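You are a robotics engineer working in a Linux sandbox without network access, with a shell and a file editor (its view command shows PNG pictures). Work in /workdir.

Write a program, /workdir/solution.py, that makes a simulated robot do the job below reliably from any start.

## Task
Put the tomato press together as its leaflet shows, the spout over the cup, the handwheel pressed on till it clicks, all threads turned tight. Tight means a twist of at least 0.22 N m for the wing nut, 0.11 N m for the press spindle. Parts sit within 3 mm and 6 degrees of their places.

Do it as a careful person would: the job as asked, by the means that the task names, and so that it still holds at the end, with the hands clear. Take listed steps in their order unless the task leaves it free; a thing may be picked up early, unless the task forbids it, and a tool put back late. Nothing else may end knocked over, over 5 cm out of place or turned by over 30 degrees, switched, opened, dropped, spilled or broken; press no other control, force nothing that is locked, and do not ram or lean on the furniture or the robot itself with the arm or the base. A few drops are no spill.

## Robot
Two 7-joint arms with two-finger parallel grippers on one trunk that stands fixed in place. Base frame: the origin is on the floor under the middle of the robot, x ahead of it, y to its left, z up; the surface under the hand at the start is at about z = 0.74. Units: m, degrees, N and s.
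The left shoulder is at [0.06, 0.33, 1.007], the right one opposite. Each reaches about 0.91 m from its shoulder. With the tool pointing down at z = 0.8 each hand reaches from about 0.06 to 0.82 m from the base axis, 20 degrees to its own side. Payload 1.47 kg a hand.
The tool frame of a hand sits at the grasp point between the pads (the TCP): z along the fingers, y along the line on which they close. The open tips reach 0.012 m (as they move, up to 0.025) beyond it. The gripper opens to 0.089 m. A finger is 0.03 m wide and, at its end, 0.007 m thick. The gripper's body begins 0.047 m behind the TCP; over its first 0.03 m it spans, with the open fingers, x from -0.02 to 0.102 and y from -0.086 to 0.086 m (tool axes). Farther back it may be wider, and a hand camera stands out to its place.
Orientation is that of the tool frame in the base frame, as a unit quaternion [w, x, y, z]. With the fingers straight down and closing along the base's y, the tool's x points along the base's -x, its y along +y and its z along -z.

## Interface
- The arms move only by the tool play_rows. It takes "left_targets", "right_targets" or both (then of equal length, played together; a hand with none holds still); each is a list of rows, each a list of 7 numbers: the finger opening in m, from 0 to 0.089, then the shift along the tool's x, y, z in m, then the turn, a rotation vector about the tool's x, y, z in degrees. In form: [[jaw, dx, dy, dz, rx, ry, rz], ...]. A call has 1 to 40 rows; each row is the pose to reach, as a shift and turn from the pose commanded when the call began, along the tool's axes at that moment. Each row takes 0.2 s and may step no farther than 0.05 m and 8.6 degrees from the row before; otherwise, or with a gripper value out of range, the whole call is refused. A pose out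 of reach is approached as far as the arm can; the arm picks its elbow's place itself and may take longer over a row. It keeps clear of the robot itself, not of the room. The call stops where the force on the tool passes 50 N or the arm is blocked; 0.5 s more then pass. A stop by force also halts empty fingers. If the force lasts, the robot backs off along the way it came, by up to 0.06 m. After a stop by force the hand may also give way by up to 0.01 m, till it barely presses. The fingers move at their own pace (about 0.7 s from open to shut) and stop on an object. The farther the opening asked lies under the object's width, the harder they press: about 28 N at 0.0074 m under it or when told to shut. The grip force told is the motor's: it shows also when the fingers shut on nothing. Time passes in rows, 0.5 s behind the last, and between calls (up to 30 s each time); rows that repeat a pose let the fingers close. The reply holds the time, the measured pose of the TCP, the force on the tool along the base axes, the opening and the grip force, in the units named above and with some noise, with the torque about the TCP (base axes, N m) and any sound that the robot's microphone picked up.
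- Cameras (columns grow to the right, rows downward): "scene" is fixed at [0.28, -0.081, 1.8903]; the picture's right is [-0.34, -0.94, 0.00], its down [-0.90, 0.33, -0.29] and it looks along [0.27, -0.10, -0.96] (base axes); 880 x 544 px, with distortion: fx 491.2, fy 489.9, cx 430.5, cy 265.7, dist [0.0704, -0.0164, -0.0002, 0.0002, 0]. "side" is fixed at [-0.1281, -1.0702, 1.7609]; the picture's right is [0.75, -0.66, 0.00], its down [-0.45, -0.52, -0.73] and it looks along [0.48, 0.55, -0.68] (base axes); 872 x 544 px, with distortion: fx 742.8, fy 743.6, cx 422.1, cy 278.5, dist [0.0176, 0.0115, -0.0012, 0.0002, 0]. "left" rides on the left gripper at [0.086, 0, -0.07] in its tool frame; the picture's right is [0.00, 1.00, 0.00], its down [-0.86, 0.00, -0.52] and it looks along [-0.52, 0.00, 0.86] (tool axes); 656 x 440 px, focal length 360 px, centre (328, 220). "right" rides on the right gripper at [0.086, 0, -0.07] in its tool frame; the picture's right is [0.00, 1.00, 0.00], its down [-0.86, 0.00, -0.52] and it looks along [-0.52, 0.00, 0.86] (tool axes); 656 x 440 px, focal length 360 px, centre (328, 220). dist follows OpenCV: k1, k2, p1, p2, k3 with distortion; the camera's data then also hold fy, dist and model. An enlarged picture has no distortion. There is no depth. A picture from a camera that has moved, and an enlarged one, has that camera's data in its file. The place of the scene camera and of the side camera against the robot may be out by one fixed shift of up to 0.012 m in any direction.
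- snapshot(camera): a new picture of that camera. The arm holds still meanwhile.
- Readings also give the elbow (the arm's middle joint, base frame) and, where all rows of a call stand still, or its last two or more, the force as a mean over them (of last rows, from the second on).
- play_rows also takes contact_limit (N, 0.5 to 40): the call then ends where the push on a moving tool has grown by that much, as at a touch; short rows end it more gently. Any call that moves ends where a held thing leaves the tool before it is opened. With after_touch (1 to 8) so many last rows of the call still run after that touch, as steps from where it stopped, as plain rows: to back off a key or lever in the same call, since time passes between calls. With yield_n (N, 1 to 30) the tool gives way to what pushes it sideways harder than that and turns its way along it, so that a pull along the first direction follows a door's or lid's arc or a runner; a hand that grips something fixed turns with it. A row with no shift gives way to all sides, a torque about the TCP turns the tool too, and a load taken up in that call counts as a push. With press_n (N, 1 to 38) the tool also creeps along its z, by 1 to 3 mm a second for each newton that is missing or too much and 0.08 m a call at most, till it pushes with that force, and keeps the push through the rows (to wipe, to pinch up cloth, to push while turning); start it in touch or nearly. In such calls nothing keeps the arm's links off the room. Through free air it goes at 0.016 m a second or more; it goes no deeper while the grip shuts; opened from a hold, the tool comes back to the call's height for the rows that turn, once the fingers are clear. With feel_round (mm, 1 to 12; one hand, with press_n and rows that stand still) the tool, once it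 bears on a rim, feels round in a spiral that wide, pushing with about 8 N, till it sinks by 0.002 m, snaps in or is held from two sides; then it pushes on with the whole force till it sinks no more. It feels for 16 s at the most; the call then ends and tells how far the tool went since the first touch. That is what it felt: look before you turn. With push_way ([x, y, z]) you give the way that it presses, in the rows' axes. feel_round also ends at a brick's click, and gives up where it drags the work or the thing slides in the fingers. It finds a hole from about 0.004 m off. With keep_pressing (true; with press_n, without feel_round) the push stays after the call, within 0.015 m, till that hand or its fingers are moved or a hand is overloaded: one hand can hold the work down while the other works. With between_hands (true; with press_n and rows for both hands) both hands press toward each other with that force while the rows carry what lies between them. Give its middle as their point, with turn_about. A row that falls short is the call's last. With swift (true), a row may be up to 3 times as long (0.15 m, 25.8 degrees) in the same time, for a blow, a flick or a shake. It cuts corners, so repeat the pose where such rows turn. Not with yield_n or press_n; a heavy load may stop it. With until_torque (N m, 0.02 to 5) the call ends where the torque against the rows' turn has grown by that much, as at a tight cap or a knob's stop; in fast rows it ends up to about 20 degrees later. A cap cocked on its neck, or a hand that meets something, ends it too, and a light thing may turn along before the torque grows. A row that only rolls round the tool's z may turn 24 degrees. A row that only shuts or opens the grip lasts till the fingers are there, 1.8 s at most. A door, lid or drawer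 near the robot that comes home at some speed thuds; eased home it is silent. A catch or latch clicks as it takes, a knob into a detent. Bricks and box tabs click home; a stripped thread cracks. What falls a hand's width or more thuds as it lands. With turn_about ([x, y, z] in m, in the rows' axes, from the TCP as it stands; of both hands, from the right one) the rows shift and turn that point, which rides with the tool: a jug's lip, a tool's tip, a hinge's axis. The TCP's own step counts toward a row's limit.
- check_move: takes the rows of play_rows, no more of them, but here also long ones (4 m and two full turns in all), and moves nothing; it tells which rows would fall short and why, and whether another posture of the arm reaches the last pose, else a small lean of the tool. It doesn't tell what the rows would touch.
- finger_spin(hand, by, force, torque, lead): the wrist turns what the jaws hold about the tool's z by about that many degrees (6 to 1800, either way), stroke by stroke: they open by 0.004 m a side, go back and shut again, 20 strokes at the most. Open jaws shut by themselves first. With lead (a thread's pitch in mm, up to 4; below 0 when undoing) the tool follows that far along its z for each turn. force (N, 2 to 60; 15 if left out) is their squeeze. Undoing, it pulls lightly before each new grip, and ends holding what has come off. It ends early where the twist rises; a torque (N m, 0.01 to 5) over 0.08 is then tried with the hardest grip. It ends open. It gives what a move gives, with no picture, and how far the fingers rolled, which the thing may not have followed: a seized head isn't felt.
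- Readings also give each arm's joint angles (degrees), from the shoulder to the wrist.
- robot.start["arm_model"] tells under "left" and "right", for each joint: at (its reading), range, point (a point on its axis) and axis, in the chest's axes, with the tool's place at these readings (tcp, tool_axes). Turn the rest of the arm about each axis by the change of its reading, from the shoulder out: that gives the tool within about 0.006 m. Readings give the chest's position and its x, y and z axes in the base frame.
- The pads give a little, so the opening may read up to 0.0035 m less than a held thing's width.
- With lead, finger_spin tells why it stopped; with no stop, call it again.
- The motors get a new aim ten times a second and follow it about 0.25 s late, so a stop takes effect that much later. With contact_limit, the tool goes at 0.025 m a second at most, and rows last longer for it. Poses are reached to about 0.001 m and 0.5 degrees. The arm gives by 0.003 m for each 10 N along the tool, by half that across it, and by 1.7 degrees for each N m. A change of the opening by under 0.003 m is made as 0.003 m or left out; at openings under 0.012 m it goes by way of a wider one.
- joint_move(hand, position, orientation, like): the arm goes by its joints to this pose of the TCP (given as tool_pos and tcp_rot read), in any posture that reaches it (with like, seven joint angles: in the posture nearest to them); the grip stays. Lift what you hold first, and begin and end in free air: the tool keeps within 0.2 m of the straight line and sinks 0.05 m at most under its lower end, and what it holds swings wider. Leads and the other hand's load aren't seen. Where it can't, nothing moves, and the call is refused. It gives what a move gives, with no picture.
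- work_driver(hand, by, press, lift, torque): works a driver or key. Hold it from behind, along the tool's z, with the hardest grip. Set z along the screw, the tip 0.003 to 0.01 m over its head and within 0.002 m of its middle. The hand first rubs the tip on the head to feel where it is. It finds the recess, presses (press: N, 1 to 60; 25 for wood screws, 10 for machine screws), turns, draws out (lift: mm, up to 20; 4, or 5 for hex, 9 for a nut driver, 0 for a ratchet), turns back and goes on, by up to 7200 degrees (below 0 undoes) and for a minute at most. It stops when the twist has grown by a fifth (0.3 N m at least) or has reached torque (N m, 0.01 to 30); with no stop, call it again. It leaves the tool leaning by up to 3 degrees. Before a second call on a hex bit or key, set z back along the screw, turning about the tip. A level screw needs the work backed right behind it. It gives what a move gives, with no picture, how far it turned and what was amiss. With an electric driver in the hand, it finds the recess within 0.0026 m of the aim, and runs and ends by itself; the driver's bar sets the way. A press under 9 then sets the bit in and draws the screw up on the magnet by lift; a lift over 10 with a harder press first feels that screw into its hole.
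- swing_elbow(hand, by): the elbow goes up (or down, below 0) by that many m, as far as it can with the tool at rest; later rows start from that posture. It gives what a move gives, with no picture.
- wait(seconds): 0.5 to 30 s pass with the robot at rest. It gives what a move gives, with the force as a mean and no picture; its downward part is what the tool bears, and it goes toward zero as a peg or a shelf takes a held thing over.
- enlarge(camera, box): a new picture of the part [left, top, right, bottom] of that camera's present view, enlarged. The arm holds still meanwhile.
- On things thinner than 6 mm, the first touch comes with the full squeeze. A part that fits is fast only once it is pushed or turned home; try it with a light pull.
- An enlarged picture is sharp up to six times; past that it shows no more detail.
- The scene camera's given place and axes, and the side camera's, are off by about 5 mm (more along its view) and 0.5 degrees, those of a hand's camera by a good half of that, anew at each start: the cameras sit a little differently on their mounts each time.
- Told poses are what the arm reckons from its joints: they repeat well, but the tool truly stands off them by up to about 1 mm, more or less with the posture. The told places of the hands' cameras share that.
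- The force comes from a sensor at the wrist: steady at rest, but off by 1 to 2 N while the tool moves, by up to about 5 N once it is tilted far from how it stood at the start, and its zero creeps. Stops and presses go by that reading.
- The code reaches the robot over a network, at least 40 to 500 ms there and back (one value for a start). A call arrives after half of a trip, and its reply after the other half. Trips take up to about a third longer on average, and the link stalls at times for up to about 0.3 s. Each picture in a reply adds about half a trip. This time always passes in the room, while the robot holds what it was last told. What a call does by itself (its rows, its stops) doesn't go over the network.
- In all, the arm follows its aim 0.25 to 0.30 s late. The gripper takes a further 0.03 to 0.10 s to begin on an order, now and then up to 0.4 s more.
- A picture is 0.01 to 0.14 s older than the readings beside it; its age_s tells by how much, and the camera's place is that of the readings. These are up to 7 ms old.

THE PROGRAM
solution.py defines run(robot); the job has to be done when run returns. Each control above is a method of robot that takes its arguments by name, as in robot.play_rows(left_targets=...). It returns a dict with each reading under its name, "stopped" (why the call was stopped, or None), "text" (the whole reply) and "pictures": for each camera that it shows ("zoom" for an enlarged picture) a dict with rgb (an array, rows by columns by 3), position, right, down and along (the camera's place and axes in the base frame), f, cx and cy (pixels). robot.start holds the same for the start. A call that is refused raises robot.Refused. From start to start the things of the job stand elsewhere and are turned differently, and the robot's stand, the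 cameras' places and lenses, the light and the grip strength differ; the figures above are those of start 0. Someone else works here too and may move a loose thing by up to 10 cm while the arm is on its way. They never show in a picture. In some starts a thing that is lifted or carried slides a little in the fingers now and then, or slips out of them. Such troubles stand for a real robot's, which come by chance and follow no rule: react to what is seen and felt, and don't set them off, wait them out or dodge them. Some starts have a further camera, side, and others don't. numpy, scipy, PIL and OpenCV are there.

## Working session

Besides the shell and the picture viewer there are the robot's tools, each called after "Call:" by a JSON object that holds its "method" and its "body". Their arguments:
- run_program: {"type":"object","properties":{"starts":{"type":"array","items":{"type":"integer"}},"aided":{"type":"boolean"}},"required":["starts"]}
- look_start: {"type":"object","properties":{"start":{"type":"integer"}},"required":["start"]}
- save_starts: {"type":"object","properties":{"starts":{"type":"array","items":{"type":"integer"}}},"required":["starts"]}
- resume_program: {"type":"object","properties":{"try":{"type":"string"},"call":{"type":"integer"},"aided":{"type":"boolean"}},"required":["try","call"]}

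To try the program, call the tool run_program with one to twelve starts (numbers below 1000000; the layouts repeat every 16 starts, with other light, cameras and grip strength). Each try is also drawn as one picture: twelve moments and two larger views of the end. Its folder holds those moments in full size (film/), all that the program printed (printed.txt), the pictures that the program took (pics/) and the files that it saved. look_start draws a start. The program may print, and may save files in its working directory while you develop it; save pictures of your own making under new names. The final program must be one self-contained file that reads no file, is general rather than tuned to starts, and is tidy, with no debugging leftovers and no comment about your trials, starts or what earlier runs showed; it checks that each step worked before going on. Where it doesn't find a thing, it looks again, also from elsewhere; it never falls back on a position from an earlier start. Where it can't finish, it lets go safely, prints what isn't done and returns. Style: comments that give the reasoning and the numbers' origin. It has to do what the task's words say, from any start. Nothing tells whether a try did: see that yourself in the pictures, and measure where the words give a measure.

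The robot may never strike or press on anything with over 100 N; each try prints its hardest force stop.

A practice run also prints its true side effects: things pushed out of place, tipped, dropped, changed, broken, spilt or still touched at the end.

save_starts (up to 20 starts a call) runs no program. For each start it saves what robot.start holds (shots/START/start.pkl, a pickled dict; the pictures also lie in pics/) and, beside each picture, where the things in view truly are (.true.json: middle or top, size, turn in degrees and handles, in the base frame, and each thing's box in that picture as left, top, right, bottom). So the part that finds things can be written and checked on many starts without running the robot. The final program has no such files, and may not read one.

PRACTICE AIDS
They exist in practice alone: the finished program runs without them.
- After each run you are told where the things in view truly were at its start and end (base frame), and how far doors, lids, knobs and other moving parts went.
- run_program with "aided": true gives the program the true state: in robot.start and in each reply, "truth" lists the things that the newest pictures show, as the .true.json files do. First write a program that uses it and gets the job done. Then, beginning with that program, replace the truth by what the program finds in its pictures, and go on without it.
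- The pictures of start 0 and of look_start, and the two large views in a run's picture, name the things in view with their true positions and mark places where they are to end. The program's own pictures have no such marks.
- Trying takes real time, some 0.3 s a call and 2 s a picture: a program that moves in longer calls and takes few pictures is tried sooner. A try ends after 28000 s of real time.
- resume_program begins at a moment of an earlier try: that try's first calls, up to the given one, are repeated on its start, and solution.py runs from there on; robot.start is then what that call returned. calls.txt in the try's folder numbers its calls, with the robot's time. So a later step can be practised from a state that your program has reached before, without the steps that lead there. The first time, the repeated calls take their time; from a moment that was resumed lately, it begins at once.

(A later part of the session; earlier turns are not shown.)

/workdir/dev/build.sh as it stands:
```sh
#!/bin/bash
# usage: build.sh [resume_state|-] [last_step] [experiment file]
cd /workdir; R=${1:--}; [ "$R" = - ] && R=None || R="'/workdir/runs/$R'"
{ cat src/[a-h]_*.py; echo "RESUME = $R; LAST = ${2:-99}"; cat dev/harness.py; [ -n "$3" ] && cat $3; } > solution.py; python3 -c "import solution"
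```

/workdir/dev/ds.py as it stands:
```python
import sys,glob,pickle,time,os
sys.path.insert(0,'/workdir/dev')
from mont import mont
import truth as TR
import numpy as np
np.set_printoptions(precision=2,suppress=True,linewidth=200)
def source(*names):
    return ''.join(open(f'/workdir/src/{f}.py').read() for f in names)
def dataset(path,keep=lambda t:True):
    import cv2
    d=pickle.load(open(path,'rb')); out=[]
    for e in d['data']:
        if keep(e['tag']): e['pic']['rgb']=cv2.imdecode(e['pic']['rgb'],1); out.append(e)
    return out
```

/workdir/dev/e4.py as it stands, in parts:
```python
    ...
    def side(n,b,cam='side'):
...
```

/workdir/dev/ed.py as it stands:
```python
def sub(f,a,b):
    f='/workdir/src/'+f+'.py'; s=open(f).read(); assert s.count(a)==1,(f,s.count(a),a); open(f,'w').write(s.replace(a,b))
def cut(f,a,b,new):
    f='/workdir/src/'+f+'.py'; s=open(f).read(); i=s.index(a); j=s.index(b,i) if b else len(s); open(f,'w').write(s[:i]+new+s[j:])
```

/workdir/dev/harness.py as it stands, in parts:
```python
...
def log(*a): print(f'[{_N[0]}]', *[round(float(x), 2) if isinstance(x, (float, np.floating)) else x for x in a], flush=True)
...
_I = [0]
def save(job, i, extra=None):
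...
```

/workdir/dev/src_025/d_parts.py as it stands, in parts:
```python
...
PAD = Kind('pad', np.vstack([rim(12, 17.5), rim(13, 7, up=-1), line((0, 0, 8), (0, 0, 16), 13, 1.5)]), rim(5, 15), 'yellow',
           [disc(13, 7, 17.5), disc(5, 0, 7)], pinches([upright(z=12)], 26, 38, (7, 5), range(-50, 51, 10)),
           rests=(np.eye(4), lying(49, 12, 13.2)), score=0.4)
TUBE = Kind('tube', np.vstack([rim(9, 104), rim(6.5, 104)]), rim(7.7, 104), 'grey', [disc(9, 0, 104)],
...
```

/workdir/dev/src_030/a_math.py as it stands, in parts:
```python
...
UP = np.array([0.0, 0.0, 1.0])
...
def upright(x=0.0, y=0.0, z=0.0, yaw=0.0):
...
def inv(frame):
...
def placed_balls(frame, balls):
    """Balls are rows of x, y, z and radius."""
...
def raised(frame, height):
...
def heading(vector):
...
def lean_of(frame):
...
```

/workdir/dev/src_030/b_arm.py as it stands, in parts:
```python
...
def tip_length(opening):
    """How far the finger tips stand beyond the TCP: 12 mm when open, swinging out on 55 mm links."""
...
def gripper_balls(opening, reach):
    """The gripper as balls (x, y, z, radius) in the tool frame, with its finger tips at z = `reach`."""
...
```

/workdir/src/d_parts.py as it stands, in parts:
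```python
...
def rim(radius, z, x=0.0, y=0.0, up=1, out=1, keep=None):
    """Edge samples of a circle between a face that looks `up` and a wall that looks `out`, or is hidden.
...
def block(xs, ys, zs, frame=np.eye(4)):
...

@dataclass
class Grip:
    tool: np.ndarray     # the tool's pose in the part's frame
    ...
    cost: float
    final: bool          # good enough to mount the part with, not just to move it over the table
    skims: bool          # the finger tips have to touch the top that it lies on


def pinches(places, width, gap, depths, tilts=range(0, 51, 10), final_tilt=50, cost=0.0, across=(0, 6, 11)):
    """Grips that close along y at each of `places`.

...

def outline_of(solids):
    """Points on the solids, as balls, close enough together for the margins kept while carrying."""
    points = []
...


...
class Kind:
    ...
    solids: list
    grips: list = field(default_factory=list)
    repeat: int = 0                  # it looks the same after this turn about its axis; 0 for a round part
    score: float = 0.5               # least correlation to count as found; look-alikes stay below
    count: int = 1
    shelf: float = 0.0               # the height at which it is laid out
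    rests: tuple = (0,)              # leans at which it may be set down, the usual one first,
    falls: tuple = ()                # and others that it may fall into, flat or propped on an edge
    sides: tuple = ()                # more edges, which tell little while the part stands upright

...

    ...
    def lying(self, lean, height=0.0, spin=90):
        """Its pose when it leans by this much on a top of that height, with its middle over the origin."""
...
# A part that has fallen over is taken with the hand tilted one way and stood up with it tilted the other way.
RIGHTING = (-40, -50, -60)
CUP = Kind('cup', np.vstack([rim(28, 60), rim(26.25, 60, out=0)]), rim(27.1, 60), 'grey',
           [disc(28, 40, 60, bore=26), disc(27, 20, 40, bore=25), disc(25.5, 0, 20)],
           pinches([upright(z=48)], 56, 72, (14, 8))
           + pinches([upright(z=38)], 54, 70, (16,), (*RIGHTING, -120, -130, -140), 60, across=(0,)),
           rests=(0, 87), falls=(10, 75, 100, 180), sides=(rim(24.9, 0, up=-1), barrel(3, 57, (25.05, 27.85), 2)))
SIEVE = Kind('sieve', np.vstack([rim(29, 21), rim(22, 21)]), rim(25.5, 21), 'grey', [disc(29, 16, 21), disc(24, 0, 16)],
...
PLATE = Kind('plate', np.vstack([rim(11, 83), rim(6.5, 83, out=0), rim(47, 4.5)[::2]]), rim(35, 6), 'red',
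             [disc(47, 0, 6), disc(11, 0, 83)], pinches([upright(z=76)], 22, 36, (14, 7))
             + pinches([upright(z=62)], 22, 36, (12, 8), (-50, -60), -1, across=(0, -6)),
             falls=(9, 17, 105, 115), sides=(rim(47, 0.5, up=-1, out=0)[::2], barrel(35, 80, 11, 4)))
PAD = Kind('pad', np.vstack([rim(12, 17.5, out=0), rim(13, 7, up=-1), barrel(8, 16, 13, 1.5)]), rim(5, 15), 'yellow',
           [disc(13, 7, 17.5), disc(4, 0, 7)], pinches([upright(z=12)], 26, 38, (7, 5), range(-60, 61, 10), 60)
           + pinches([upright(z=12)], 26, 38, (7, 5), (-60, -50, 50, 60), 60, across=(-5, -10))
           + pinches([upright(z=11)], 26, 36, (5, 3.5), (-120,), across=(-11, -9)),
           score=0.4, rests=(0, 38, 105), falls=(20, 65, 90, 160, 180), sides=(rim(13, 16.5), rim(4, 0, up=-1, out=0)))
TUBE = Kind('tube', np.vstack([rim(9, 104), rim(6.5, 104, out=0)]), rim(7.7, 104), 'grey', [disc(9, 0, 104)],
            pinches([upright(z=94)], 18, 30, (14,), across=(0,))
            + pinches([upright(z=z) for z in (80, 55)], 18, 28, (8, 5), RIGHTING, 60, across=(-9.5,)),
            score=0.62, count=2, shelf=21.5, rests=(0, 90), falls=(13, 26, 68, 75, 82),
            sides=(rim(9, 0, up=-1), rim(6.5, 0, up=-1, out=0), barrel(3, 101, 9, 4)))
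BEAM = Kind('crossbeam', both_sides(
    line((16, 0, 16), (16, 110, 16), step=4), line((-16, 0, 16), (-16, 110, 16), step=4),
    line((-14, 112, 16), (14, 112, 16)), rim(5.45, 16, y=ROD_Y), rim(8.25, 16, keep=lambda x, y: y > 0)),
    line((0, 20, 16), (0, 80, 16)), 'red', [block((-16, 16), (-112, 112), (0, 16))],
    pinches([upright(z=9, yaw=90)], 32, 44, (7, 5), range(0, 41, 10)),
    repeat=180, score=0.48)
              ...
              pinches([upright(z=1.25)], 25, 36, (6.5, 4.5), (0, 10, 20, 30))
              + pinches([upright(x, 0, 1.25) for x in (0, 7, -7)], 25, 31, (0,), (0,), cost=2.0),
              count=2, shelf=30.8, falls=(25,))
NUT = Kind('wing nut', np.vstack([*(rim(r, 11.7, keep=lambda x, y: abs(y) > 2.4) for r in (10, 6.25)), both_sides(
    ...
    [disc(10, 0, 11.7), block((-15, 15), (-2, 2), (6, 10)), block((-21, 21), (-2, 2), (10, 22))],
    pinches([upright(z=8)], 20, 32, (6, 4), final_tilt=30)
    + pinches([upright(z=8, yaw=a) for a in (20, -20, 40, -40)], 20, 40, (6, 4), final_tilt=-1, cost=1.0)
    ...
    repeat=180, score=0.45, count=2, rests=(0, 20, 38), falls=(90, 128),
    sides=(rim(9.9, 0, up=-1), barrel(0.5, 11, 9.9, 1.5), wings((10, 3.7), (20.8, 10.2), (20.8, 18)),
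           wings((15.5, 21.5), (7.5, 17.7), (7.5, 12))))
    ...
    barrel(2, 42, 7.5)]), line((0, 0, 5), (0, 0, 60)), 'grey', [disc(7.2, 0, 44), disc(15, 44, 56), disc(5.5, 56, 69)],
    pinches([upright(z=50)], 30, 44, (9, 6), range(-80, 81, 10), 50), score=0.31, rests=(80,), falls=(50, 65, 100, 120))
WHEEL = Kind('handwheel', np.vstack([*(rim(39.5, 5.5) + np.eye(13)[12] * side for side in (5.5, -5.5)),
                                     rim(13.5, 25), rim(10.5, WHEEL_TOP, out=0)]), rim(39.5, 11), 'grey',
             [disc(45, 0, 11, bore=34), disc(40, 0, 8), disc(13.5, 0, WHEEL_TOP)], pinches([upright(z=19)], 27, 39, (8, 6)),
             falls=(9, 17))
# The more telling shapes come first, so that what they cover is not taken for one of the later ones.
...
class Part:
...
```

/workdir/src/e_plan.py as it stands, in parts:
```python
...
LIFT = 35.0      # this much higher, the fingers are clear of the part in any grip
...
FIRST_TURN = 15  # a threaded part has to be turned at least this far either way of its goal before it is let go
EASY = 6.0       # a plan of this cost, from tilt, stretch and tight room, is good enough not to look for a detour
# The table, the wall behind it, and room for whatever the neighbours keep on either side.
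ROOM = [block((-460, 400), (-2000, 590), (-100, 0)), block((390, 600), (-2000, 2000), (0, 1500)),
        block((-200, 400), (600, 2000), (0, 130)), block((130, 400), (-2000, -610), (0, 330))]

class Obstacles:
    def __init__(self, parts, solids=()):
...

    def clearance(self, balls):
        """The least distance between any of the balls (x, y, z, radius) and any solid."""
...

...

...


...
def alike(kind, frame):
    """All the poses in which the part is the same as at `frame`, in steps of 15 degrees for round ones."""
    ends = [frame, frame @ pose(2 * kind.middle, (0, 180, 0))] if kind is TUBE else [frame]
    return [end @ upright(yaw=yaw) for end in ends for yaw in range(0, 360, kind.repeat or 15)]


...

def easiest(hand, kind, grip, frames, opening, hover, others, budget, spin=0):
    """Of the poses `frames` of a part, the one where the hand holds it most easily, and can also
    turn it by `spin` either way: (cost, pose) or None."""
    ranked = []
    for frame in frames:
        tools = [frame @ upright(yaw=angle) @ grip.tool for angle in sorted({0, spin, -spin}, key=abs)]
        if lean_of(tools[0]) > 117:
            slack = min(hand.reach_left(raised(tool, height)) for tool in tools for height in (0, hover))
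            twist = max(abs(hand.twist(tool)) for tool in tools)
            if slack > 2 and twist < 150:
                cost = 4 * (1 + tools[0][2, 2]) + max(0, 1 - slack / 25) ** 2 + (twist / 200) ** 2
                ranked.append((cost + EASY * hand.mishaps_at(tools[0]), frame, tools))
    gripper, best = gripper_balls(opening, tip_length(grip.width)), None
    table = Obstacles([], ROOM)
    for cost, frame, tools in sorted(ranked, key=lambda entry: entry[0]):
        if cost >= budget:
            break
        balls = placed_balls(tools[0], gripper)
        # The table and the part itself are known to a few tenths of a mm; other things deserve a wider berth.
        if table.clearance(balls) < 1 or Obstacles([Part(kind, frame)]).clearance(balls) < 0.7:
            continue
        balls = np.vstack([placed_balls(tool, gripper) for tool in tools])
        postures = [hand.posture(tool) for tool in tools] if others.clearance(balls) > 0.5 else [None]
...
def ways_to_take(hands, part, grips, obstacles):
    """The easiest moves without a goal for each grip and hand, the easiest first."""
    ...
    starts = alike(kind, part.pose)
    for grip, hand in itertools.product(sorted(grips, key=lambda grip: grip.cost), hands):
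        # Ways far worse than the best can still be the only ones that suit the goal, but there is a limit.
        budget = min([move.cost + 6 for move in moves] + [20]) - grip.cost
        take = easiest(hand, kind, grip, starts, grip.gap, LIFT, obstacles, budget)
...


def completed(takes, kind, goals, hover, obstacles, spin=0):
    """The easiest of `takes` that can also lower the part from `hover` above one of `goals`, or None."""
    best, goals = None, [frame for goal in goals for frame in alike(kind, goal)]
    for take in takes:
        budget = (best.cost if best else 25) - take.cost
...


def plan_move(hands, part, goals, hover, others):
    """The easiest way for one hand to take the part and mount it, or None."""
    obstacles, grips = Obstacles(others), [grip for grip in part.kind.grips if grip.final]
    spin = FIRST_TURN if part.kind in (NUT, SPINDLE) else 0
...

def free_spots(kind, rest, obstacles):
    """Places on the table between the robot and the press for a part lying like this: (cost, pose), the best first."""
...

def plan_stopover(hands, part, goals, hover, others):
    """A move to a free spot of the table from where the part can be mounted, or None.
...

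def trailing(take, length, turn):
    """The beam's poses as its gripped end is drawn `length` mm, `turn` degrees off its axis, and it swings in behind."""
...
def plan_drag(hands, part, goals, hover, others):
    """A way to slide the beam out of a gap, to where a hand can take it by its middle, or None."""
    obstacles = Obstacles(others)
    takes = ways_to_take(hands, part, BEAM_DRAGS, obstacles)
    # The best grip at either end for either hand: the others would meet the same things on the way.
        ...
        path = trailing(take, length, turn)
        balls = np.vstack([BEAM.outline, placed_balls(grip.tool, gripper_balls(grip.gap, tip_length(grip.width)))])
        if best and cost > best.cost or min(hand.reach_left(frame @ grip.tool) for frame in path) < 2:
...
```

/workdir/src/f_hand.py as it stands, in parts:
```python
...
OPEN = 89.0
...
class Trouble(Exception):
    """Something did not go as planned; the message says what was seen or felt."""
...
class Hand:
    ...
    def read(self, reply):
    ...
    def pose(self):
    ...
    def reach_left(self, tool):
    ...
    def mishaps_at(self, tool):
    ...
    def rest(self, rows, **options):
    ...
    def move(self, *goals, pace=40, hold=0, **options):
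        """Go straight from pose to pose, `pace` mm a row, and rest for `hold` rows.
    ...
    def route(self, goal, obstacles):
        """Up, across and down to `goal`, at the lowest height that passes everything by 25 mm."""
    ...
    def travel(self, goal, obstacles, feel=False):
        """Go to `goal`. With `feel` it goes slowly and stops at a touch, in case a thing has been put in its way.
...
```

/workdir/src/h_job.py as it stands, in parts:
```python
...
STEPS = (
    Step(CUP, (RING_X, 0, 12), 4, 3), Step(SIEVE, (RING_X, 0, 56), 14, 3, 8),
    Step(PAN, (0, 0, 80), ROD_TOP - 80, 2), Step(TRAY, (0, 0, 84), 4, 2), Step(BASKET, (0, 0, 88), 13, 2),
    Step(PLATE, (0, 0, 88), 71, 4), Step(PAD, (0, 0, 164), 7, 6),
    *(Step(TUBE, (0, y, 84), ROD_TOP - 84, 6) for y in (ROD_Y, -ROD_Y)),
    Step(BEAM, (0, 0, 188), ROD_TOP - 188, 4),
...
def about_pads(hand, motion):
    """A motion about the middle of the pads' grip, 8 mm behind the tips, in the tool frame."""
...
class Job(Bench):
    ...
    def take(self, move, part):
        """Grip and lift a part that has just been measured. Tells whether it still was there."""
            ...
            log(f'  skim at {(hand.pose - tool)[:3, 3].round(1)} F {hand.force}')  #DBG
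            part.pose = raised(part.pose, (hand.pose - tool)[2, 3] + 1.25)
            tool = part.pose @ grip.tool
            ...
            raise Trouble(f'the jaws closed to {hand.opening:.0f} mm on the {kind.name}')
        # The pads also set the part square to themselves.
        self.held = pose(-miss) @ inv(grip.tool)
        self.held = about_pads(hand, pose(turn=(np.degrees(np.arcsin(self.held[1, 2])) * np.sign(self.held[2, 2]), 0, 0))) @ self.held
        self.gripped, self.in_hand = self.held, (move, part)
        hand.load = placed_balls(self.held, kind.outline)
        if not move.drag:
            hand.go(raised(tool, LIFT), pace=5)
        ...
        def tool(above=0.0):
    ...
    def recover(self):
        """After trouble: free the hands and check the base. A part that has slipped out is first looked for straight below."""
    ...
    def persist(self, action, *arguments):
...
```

```bash
cd /workdir
cat > dev/p.py <<'EOF'
from ed import *
sub('d_parts','''def outline_of(solids):''','''def waist(z, width, turn=(0, 0, 0)):
    """A line along y through the part, at this height and turned like this, that the jaws can close along."""
    return pose(z * UP, turn), width


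def outline_of(solids):''')
sub('d_parts','''    grips: list = field(default_factory=list)
''','''    grips: list = field(default_factory=list)
    waists: tuple = ()               # for more grips, when it has fallen over or lies in a tight spot
''')
sub('d_parts','''    rests: tuple = (0,)              # leans at which it may be set down, the usual one first,
    falls: tuple = ()                # and others that it may fall into, flat or propped on an edge
''','''    rests: tuple = (0,)              # leans at which it may be set down, to stay or to tip back; the usual one first
    falls: tuple = ()                # other leans that it may fall into, propped on an edge
''')
sub('d_parts','''RIGHTING = (-40, -50, -60)
''','''RIGHTING = (-40, -50, -60)
ENDWISE = (90, 0, 0)
''')
sub('d_parts','''(16,), (*RIGHTING, -120, -130, -140), 60, across=(0,)),
           rests=(0, 87), falls=(10, 75, 100, 180),''','''(16,), RIGHTING, 60, across=(0,)),
           (waist(30, 53), waist(30, 60, ENDWISE)), rests=(0, 87, 180), falls=(10, 75, 100),
          ''')
sub('d_parts','''22, 36, (14, 7))
             + pinches([upright(z=62)], 22, 36, (12, 8), (-50, -60), -1, across=(0, -6)),
             falls=(9, 17, 105, 115), sides''','''22, 36, (14, 7)), (waist(58, 22),),
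             rests=(0, 17, 32, 115), falls=(9, 105), sides''')
sub('d_parts','''60, across=(-5, -10))
           + pinches([upright(z=11)], 26, 36, (5, 3.5), (-120,), across=(-11, -9)),
           score=0.4, rests=(0, 38, 105), falls=(20, 65, 90, 160, 180), sides''','''60, across=(-5, -10)),
           (waist(12, 26), waist(8.75, 17.5, ENDWISE)), score=0.4, rests=(0, 38, 90, 180), falls=(20, 65, 110, 160),
           sides''')
sub('d_parts','''across=(-9.5,)),
            score=0.62''','''across=(-9.5,)),
            (waist(52, 18), waist(85, 18)), score=0.62''')
sub('d_parts','''              + pinches([upright(x, 0, 1.25) for x in (0, 7, -7)], 25, 31, (0,), (0,), cost=2.0),
''','''              + pinches([upright(x, 0, 1.5) for x in (0, 7, -7)], 25, 31, (0,), (0,), cost=2.0)
              + pinches([upright(z=2.1)], 25, 31, (0,), (12, 24), cost=3.0, across=(12,)),
''')
cut('d_parts','''    pinches([upright(z=8)], 20, 32, (6, 4), final_tilt=30)''','''    sides=(rim(9.9''','''    pinches([upright(z=8)], 20, 32, (6, 4), (0, 10, 20, 30)),
    (*(waist(8, 20, (0, 0, yaw)) for yaw in (0, 20, -20, 32, -32)), waist(14, 41.5, (0, 0, 90)), waist(11, 21.5, ENDWISE)),
    repeat=180, score=0.45, count=2, rests=(0, 20, 35, 90), falls=(128,),
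''')
sub('d_parts','''range(-80, 81, 10), 50), score=0.31,''','''range(-50, 51, 10)),
    (waist(50, 30), waist(22, 15), waist(34.5, 69, ENDWISE)), score=0.31,''')
sub('d_parts','''pinches([upright(z=19)], 27, 39, (8, 6)),
             falls''','''pinches([upright(z=19)], 27, 39, (8, 6)),
             falls''')

sub('e_plan','''    ranked = []
    for frame in frames:
        tools = [frame @ upright(yaw=angle) @ grip.tool for angle in sorted({0, spin, -spin}, key=abs)]
        if lean_of(tools[0]) > 117:
            slack = min(hand.reach_left(raised(tool, height)) for tool in tools for height in (0, hover))
            twist = max(abs(hand.twist(tool)) for tool in tools)
            if slack > 2 and twist < 150:
                cost = 4 * (1 + tools[0][2, 2]) + max(0, 1 - slack / 25) ** 2 + (twist / 200) ** 2
                ranked.append((cost + EASY * hand.mishaps_at(tools[0]), frame, tools))
    gripper, best = gripper_balls(opening, tip_length(grip.width)), None
    table = Obstacles([], ROOM)
''','''    ranked = []
    for frame in frames[frames[:, 2] @ grip.tool[:, 2] < -np.cos(np.radians(MOST_TILT))]:
        tools = [frame @ grip.tool, *(frame @ upright(yaw=angle) @ grip.tool for angle in (spin, -spin) if spin)]
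        slack = min(hand.reach_left(raised(tool, height)) for tool in tools for height in (0, hover))
        twist = max(abs(hand.twist(tool)) for tool in tools)
        if slack > 2 and twist < 150:
            cost = 4 * (1 + tools[0][2, 2]) + max(0, 1 - slack / 25) ** 2 + (twist / 200) ** 2
            ranked.append((cost + EASY * hand.mishaps_at(tools[0]), frame, tools))
    gripper, best = gripper_balls(opening, tip_length(grip.width)), None
''')
sub('e_plan','if table.clearance(balls) < 1 or','if EMPTY_ROOM.clearance(balls) < 1 or')
sub('e_plan','''@dataclass
class Move:''','''EMPTY_ROOM = Obstacles([], ROOM)


@dataclass
class Move:''')
sub('e_plan','''EASY = 6.0 ''','''MOST_TILT = 63   # of the fingers; any flatter, and the wrist would come down on the table
EASY = 6.0 ''')
sub('e_plan','''    return [end @ upright(yaw=yaw) for end in ends for yaw in range(0, 360, kind.repeat or 15)]
''','''    return np.array([end @ upright(yaw=yaw) for end in ends for yaw in range(0, 360, kind.repeat or 15)])
''')
sub('e_plan','''    best, goals = None, [frame for goal in goals for frame in alike(kind, goal)]
''','''    best, goals = None, np.vstack([alike(kind, goal) for goal in goals])
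''')
sub('e_plan','min([move.cost + 6 for move in moves] + [20])','min([move.cost + 8 for move in moves] + [20])')
cut('e_plan','def plan_stopover','def trailing','''def loose_grips(part):
    """Grips at any tilt along those of the part's waists that lie within 12 degrees of level."""
    grips = []
    for place, width in part.kind.waists:
        place = part.pose @ place
        if abs(place[2, 1]) < 0.2:
            places = [inv(part.pose) @ upright(*place[:3, 3], heading(place[:3, 1]) + side) for side in (90, -90)]
            grips += pinches(places, width, width + 14, (8.5, 6, 4), (-45, -30, -15, 0, 15, 30, 45, 55, 62), -1, 1.0)
    return grips


def plan_stopover(hands, part, goals, hover, others, twice=True):
    """A move to a free spot of the table that brings the part nearer to being mounted, or None.

    It serves to change hands, to trade a cramped or far-reaching grip for a proper one, or to stand a
    fallen part up. Where that fails, it lays the part so that a second such move can do it."""
    kind, obstacles = part.kind, Obstacles(others)
    takes, fallen = ways_to_take(hands, part, kind.grips + loose_grips(part), obstacles), lean_of(part.pose)
    for second in (False, True)[:1 + twice] if takes else ():
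        for lean in [lean for lean in kind.rests if not second or lean > 45]:
            best, spots = None, free_spots(kind, kind.lying(lean), obstacles)
            for cost, spot in spots[:60 if twice and not second else 16]:
                # If the fingers touch down before the part does, it may drop by a few mm.
                there = completed(takes, kind, [raised(spot, 6)], LIFT, obstacles)
                if not there:
                    continue
                plan = functools.partial(plan_stopover, twice=False) if second else plan_move
                onward = plan(hands, Part(kind, spot), goals, hover, others)
                if onward or lean < fallen - 35 and not second:
                    there.cost += cost + (onward.cost if onward else EASY)
                    there.goal, there.aside = raised(there.goal, -6), True
                    best = there if best is None or there.cost < best.cost else best
                if best and (second or best.cost < takes[0].cost + cost + EASY + 5 * (fallen > 45)):
                    break
            if best:
                return best
    return None


''')
sub('h_job','''(hand.pose - tool)[2, 3] + 1.25)''','''(hand.pose - tool)[2, 3] + 1.5)''')
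sub('h_job','''        # The pads also set the part square to themselves.
        self.held = pose(-miss) @ inv(grip.tool)
        self.held = about_pads(hand, pose(turn=(np.degrees(np.arcsin(self.held[1, 2])) * np.sign(self.held[2, 2]), 0, 0))) @ self.held
''','''        self.held = pose(-miss) @ inv(grip.tool)
        if grip.final:   # the pads also set the part square to themselves
            askew = np.degrees(np.arcsin(self.held[1, 2])) * np.sign(self.held[2, 2])
            self.held = about_pads(hand, pose(turn=(askew, 0, 0))) @ self.held
''')
EOF
cd dev; python3 p.py; (timeout 560 python3 mc.py 1 20 washer:0 wing:0 wing:90 wing:90:68 wing:128 spindle:80 > /tmp/a.txt 2>&1 & timeout 560 python3 mc.py 2 20 pad:38 pad:90 pad:180 plate:115 cup:180 tube:90 > /tmp/b.txt 2>&1; wait); cat /tmp/a.txt /tmp/b.txt
```

```text
washer:0 19/20 10s L1[ -33 -136]r6:NONE
wing:0 19/20 14s L15[100   9]r23:NONE
wing:90 20/20 69s 
wing:90:68 18/20 70s L11[   4 -139]r7:NONE L12[ 150 -244]r10:NONE
wing:128 16/20 69s L10[82  2]r7:NONE L10[  72 -168]r9:NONE L2[  -9 -147]r7:NONE L4[   3 -160]r29:NONE
spindle:80 19/20 26s L6[134 -95]r24:NONE
pad:38 17/20 26s L7[  18 -184]r2:NONE L1[  29 -413]r14:NONE L1[ 161 -373]r72:NONE
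pad:90 18/20 83s L1[ -97 -396]r2:NONE L9[-112  -66]r4:NONE
```

```bash
cd /workdir; cat > dev/p.py <<'EOF'
from ed import *
sub('e_plan','''    for frame in frames[frames[:, 2] @ grip.tool[:, 2] < -np.cos(np.radians(MOST_TILT))]:
''','''    for frame in frames:
''')
sub('e_plan','''    ranked = []
    for frame in frames:
''','''    ranked = []
    for frame in holdable(grip, frames, opening):
''')
sub('e_plan','''def easiest(hand''','''def holdable(grip, frames, opening):
    """Those poses of a part in which the fingers point down, more or less, and stay 1 mm off the table."""
    balls, rows = gripper_balls(opening, tip_length(grip.width)), frames[:, 2] @ grip.tool
    lowest = (rows[:, :3] @ balls[:, :3].T - balls[:, 3]).min(1) + rows[:, 3]
    return frames[(rows[:, 2] < -np.cos(np.radians(MOST_TILT))) & (lowest > 1)]


def easiest(hand''')
sub('e_plan','''        balls = placed_balls(tools[0], gripper)
        # The table and the part itself are known to a few tenths of a mm; other things deserve a wider berth.
        if EMPTY_ROOM.clearance(balls) < 1 or Obstacles([Part(kind, frame)]).clearance(balls) < 0.7:
            continue
        balls''','''        balls''')
sub('e_plan','''EMPTY_ROOM = Obstacles([], ROOM)


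''','')
sub('e_plan','''    for grip, hand in itertools.product(sorted(grips, key=lambda grip: grip.cost), hands):
''','''    itself = Obstacles([Part(kind, np.eye(4))])   # known to a few tenths of a mm, like the table
    grips = [grip for grip in grips if len(holdable(grip, starts, grip.gap)) and itself.clearance(grip.balls()) > 0.7]
    for grip, hand in itertools.product(sorted(grips, key=lambda grip: grip.cost), hands):
''')
sub('d_parts','''    skims: bool          # the finger tips have to touch the top that it lies on
''','''    skims: bool          # the finger tips have to touch the top that it lies on

    def balls(self):
        return placed_balls(self.tool, gripper_balls(self.gap, tip_length(self.width)))
''')
sub('e_plan','np.vstack([BEAM.outline, placed_balls(grip.tool, gripper_balls(grip.gap, tip_length(grip.width)))])','np.vstack([BEAM.outline, grip.balls()])')
sub('e_plan','''            best, spots = None, free_spots(kind, kind.lying(lean), obstacles)
            for cost, spot in spots[:60 if twice and not second else 16]:
                # If the fingers touch down before the part does, it may drop by a few mm.
                there = completed(takes, kind, [raised(spot, 6)], LIFT, obstacles)
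''','''            best, rest = None, kind.lying(lean)
            # If the fingers touch down before the part does, it may drop by a few mm.
            fitting = [take for take in takes if len(holdable(take.grip, alike(kind, raised(rest, 6)), take.grip.gap))]
            for cost, spot in free_spots(kind, rest, obstacles)[:60 if twice and not second else 16] if fitting else ():
                there = completed(fitting, kind, [raised(spot, 6)], LIFT, obstacles)
''')
sub('e_plan','''    obstacles, grips = Obstacles(others), [grip''','''    obstacles, grips = Obstacles(others, ROOM[1:]), [grip''')
sub('e_plan','''    kind, obstacles = part.kind, Obstacles(others)
''','''    kind, obstacles = part.kind, Obstacles(others, ROOM[1:])
''')
sub('e_plan','''    obstacles = Obstacles(others)
    takes''','''    obstacles = Obstacles(others, ROOM[1:])
    takes''')
EOF
cd dev; python3 p.py; sed -i 's/Obstacles(others, ROOM\[1:\])/Obstacles(others, SURROUNDINGS)/' ../src/e_plan.py; cat > p.py <<'EOF'
from ed import *
cut('e_plan','# The table, the wall behind it','class Obstacles','''# The wall behind the table, and room for whatever the neighbours keep on either side.
SURROUNDINGS = [block((390, 600), (-2000, 2000), (0, 1500)), block((-200, 400), (600, 2000), (0, 130)),
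                block((130, 400), (-2000, -610), (0, 330))]
ROOM = [block((-460, 400), (-2000, 590), (-100, 0)), *SURROUNDINGS]


''')
EOF
python3 p.py;  (timeout 400 python3 mc.py 3 12 cup:180 plate:115 > /tmp/a.txt 2>&1 & timeout 400 python3 -m cProfile -s cumtime mc.py 2 4 pad:180 > /tmp/b.txt 2>&1; wait); cat /tmp/a.txt; head -30 /tmp/b.txt | cut -c1-150
```

```text
cup:180 12/12 185s 
plate:115 11/12 125s L13[ 232 -220]r43:NONE
pad:180 0/4 45s L13[  92 -164]r45:NONE L4[  16 -176]r45:NONE L10[-171    4]r15:NONE L10[-164 -168]r79:NONE
         13977494 function calls (13962264 primitive calls) in 46.040 seconds

   Ordered by: cumulative time

   ncalls  tottime  percall  cumtime  percall filename:lineno(function)
    402/1    0.049    0.000   46.061   46.061 {built-in method builtins.exec}
        1    0.001    0.001   46.061   46.061 mc.py:1(<module>)
        4    0.000    0.000   45.159   11.290 <string>:863(plan_next)
     52/4    0.031    0.001   45.145   11.286 <string>:804(plan_stopover)
     2690    1.498    0.001   37.736    0.014 <string>:717(easiest)
     1948    0.111    0.000   34.392    0.018 <string>:763(completed)
    22864   12.024    0.001   23.933    0.001 <string>:675(clearance)
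    45728   11.048    0.000   11.048    0.000 <string>:680(combined)
    80930    0.082    0.000    9.802    0.000 {built-in method builtins.min}
   193680    0.128    0.000    8.473    0.000 <string>:723(<genexpr>)
     1004    0.096    0.000    7.329    0.007 <string>:748(ways_to_take)
   129120    0.302    0.000    5.958    0.000 <string>:938(reach_left)
   283991    2.639    0.000    3.955    0.000 <string>:22(pose)
   129120    1.096    0.000    3.756    0.000 <string>:119(reach_left)
      952    0.027    0.000    3.471    0.004 <string>:775(plan_move)
   406285    0.364    0.000    2.848    0.000 <string>:59(norm)
     3679    0.033    0.000    2.829    0.001 <string>:941(posture)
   101670    2.137    0.000    2.782    0.000 <string>:710(holdable)
     3679    1.056    0.000    2.612    0.001 <string>:127(posture)
   131106    0.216    0.000    2.432    0.000 <string>:51(raised)
   144498    0.270    0.000    2.432    0.000 <string>:47(shifted)
   406285    1.461    0.000    2.432    0.000 _linalg.py:2623(norm)
   134915    0.142    0.000    2.187    0.000 <string>:34(inv)
       54    0.124    0.002    2.164    0.040 <string>:782(free_spots)
```

```bash
cd /workdir; sed -i 's/(waist(12, 26), waist(8.75/(waist(11, 26), waist(8.75/' src/d_parts.py; cd dev; (timeout 560 python3 mc.py 4 20 wing:90 wing:90:68 wing:128 wing:0 washer:0 spindle:80 > /tmp/a.txt 2>&1 & timeout 560 python3 mc.py 5 20 pad:180 pad:38 pad:90 tube:90 cup:87 > /tmp/b.txt 2>&1; wait); cat /tmp/a.txt /tmp/b.txt
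```

```text
wing:90 19/20 87s L12[118 -73]r32:NONE
wing:90:68 17/20 142s L10[ 179 -263]r19:NONE L7[  82 -342]r3:NONE L6[-117  -92]r6:NONE
wing:128 17/20 62s L6[-122  -79]r5:NONE L15[110 -76]r41:NONE L0[ 231 -293]r46:NONE
wing:0 20/20 12s 
washer:0 20/20 7s 
spindle:80 20/20 23s 
pad:180 18/20 64s L15[  26 -307]r2:NONE L4[  10 -259]r2:NONE
pad:38 20/20 20s 
pad:90 19/20 101s L8[  35 -367]r7:NONE
tube:90 20/20 30s 
cup:87 20/20 57s 
```

```bash
cd /workdir; (python3 dev/t6.py all 0 1 2 3 4 5 6 7 > /tmp/a.txt &  python3 dev/t6.py all 8 9 10 11 12 13 14 15 > /tmp/b.txt; wait); cat /tmp/a.txt /tmp/b.txt | sed 's/cup.*plat/plat/; s/tube[^ ]* //g'
```

```text
0: plat:r0.0/t0 pad:r0.4/t0 cros:r1.7/t9[y97 (120, 0)]>r0.6/t0(4s) wash:r1.7/t0 wash:r1.7/t0 wing:r2.4/t30 wing:r6.4/t45>r0.2/t0 spin:r6.3/t30 hand:r1.8/t0
1: plat:r0.3/t9 pad:r0.7/t9 cros:l4.6/t20[y-90 (170, 0)]>l1.2/t9 wash:r4.1/t19 wash:r1.7/t0 wing:l0.2/t0 wing:r6.8/t45>r0.1/t0 spin:r6.5/t30 hand:r3.0/t20
2: plat:r0.0/t0 pad:r0.4/t0 cros:r2.8/t30 wash:r1.7/t0 wash:r1.7/t0 wing:r0.0/t0 wing:r0.9/t0 spin:r3.6/t30 hand:r5.8/t39
3: plat:r0.3/t9 pad:r0.5/t0 cros:r4.2/t22[y-90 (170, -30)]>r0.5/t0 wash:r2.8/t9 wash:r1.7/t0 wing:r1.0/t9 wing:r0.2/t0 spin:r3.7/t40 hand:r3.7/t30
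4: plat:r0.0/t0 pad:r0.4/t0 cros:r1.7/t0[y75 (170, 30)]>r0.4/t0 wash:r1.7/t0 wash:r1.7/t0 wing:r0.3/t0 wing:r0.5/t0 spin:r3.4/t40 hand:r5.6/t39
5: plat:r0.3/t9 pad:r0.7/t9 cros:l4.3/t14[y-98 (170, 45)]>l1.0/t9 wash:r4.1/t19 wash:r1.7/t0 wing:r1.6/t20 wing:r1.5/t20 spin:r4.9/t0>r3.7/t30 hand:r5.2/t39
6: plat:r0.3/t9 pad:r0.7/t9 cros:l2.7/t4[y-95 (120, 30)]>l1.0/t9 wash:r4.4/t20 wash:r1.7/t0 wing:l0.0/t0 wing:r0.2/t0 spin:r4.8/t0>r3.7/t30 hand:r5.4/t39
7: plat:r0.3/t9 pad:r0.7/t9 cros:l5.5/t22[y-90 (240, 45)]>l1.0/t9 wash:r4.3/t20 wash:r1.7/t0 wing:r1.7/t20 wing:r0.1/t0 spin:r3.4/t40 hand:r3.7/t30
8: plat:r0.0/t0 pad:r0.4/t0 cros:r0.9/t0[y95 (120, -15)]>r0.3/t0(4s) wash:r1.7/t0 wash:r1.7/t0 wing:r0.1/t0 wing:r0.2/t0 spin:r5.8/t14>r3.7/t30 hand:r5.4/t39
9: plat:r0.0/t0 pad:r0.4/t0 cros:r3.2/t9[y-87 (170, 0)]>r0.3/t0 wash:r2.8/t9 wash:r1.7/t0 wing:r1.3/t10 wing:r0.0/t0 spin:r3.3/t40 hand:r3.7/t30
10: plat:r2.1/t30 pad:r0.4/t0 cros:l5.2/t30[y-94 (170, 15)]>l1.7/t20 wash:r3.9/t9 wash:r1.7/t0 wing:r1.3/t9 wing:r0.0/t0 spin:r3.6/t30 hand:r5.5/t39
11: plat:r1.1/t20 pad:r0.4/t0 cros:r4.5/t30[y-94 (170, -15)]>r1.1/t10 wash:r3.6/t9 wash:r1.7/t0 wing:r1.9/t9 wing:r0.2/t0 spin:r6.7/t30 hand:r5.5/t39
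12: plat:l0.9/t20 pad:r2.4/t7 cros:l5.1/t40[y-98 (240, 15)]>l0.3/t0 wash:l2.9/t9 wash:l2.8/t9 wing:r0.3/t0>l0.0/t0 wing:r0.9/t9 spin:r3.4/t40 hand:r3.8/t30
13: plat:r4.0/t39 pad:r1.0/t9 cros:l5.8/t22[y-90 (240, 45)]>l1.0/t9 wash:r4.3/t20 wash:r1.7/t0 wing:r3.3/t19 wing:r0.1/t0 spin:l3.6/t40 hand:l2.2/t9
14: plat:r1.7/t30 pad:l0.4/t0 cros:l1.4/t4[y-95 (170, 45)]>l0.2/t0 wash:l2.5/t0 wash:r2.8/t9 wing:r0.3/t0>l0.0/t0 wing:r0.8/t9 spin:r5.3/t0>l3.8/t30 hand:r3.8/t30
15: plat:r0.0/t0 pad:r0.4/t0 cros:r1.5/t4[y-95 (170, -30)]>r0.2/t0 wash:r2.8/t9 wash:r1.7/t0 wing:r0.8/t9 wing:r10.4/t61>r0.0/t0 spin:r3.5/t40 hand:r5.1/t39
```

```bash
cd /workdir; cat > dev/x10.py <<'EOF'
# drop stress: chosen parts are dropped on their first carry; threads are only started
def drop_on_way(hand, travel, row):
    play = hand.play; count = [0]
    def dropping(rows, **o):
        rows = list(rows)
        if count[0] + len(rows) <= row: count[0] += len(rows); return play(rows, **o)
        k = row - count[0]; rows = (rows + rows[-1:] * 3)[:k + 3]
        t = [[(hand.jaws if i < k else min(OPEN, hand.opening + 8)) / 1000, *np.divide(r[:3], 1000), *r[3:]] for i, r in enumerate(rows)]
        hand.jaws = t[-1][0] * 1000
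        hand.read(hand.robot.play_rows(**{f'{hand.side}_targets': np.array(t).tolist()}))
        raise Trouble(f'DROP row {row} at {hand.pose[:3, 3].round()}')
    hand.play = dropping
    try: travel(); hand.rest(30)
    finally: del hand.play
def experiment(job, robot, st):
    start = int(os.getcwd().split('start')[-1]); rng = np.random.default_rng(start)
    drops = set(DROPS(start, rng)); log('DROPS', sorted(drops))
    carry = job.carry
    def carrying(hand, part, goal):
        if _I[0] in drops and not job.in_hand[0].aside:
            drops.discard(_I[0]); tool = goal @ inv(job.held)
            n = len(hand.route(tool, job.obstacles(part)))
            drop_on_way(hand, lambda: hand.travel(tool, job.obstacles(part)), int(rng.integers(1, max(2, int(0.8 * n)))))
        return carry(hand, part, goal)
    job.carry = carrying
    if st and not isinstance(st['step'], int): drops.discard(_I[0]); job.recover()
    for i in range(_I[0], min(15, LAST + 1)):
        save(job, i); job.persist(job.mount, STEPS[i])
    log('put together')
def DROPS(start, rng):
    return [10, 11, 12, 13, 14] + ([] if start % 3 == 0 else [6, 7 + start % 2] if start % 3 == 1 else [0, 5, 6, 7])
EOF
dev/build.sh - 99 dev/x10.py
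```

```text
(no output)
```

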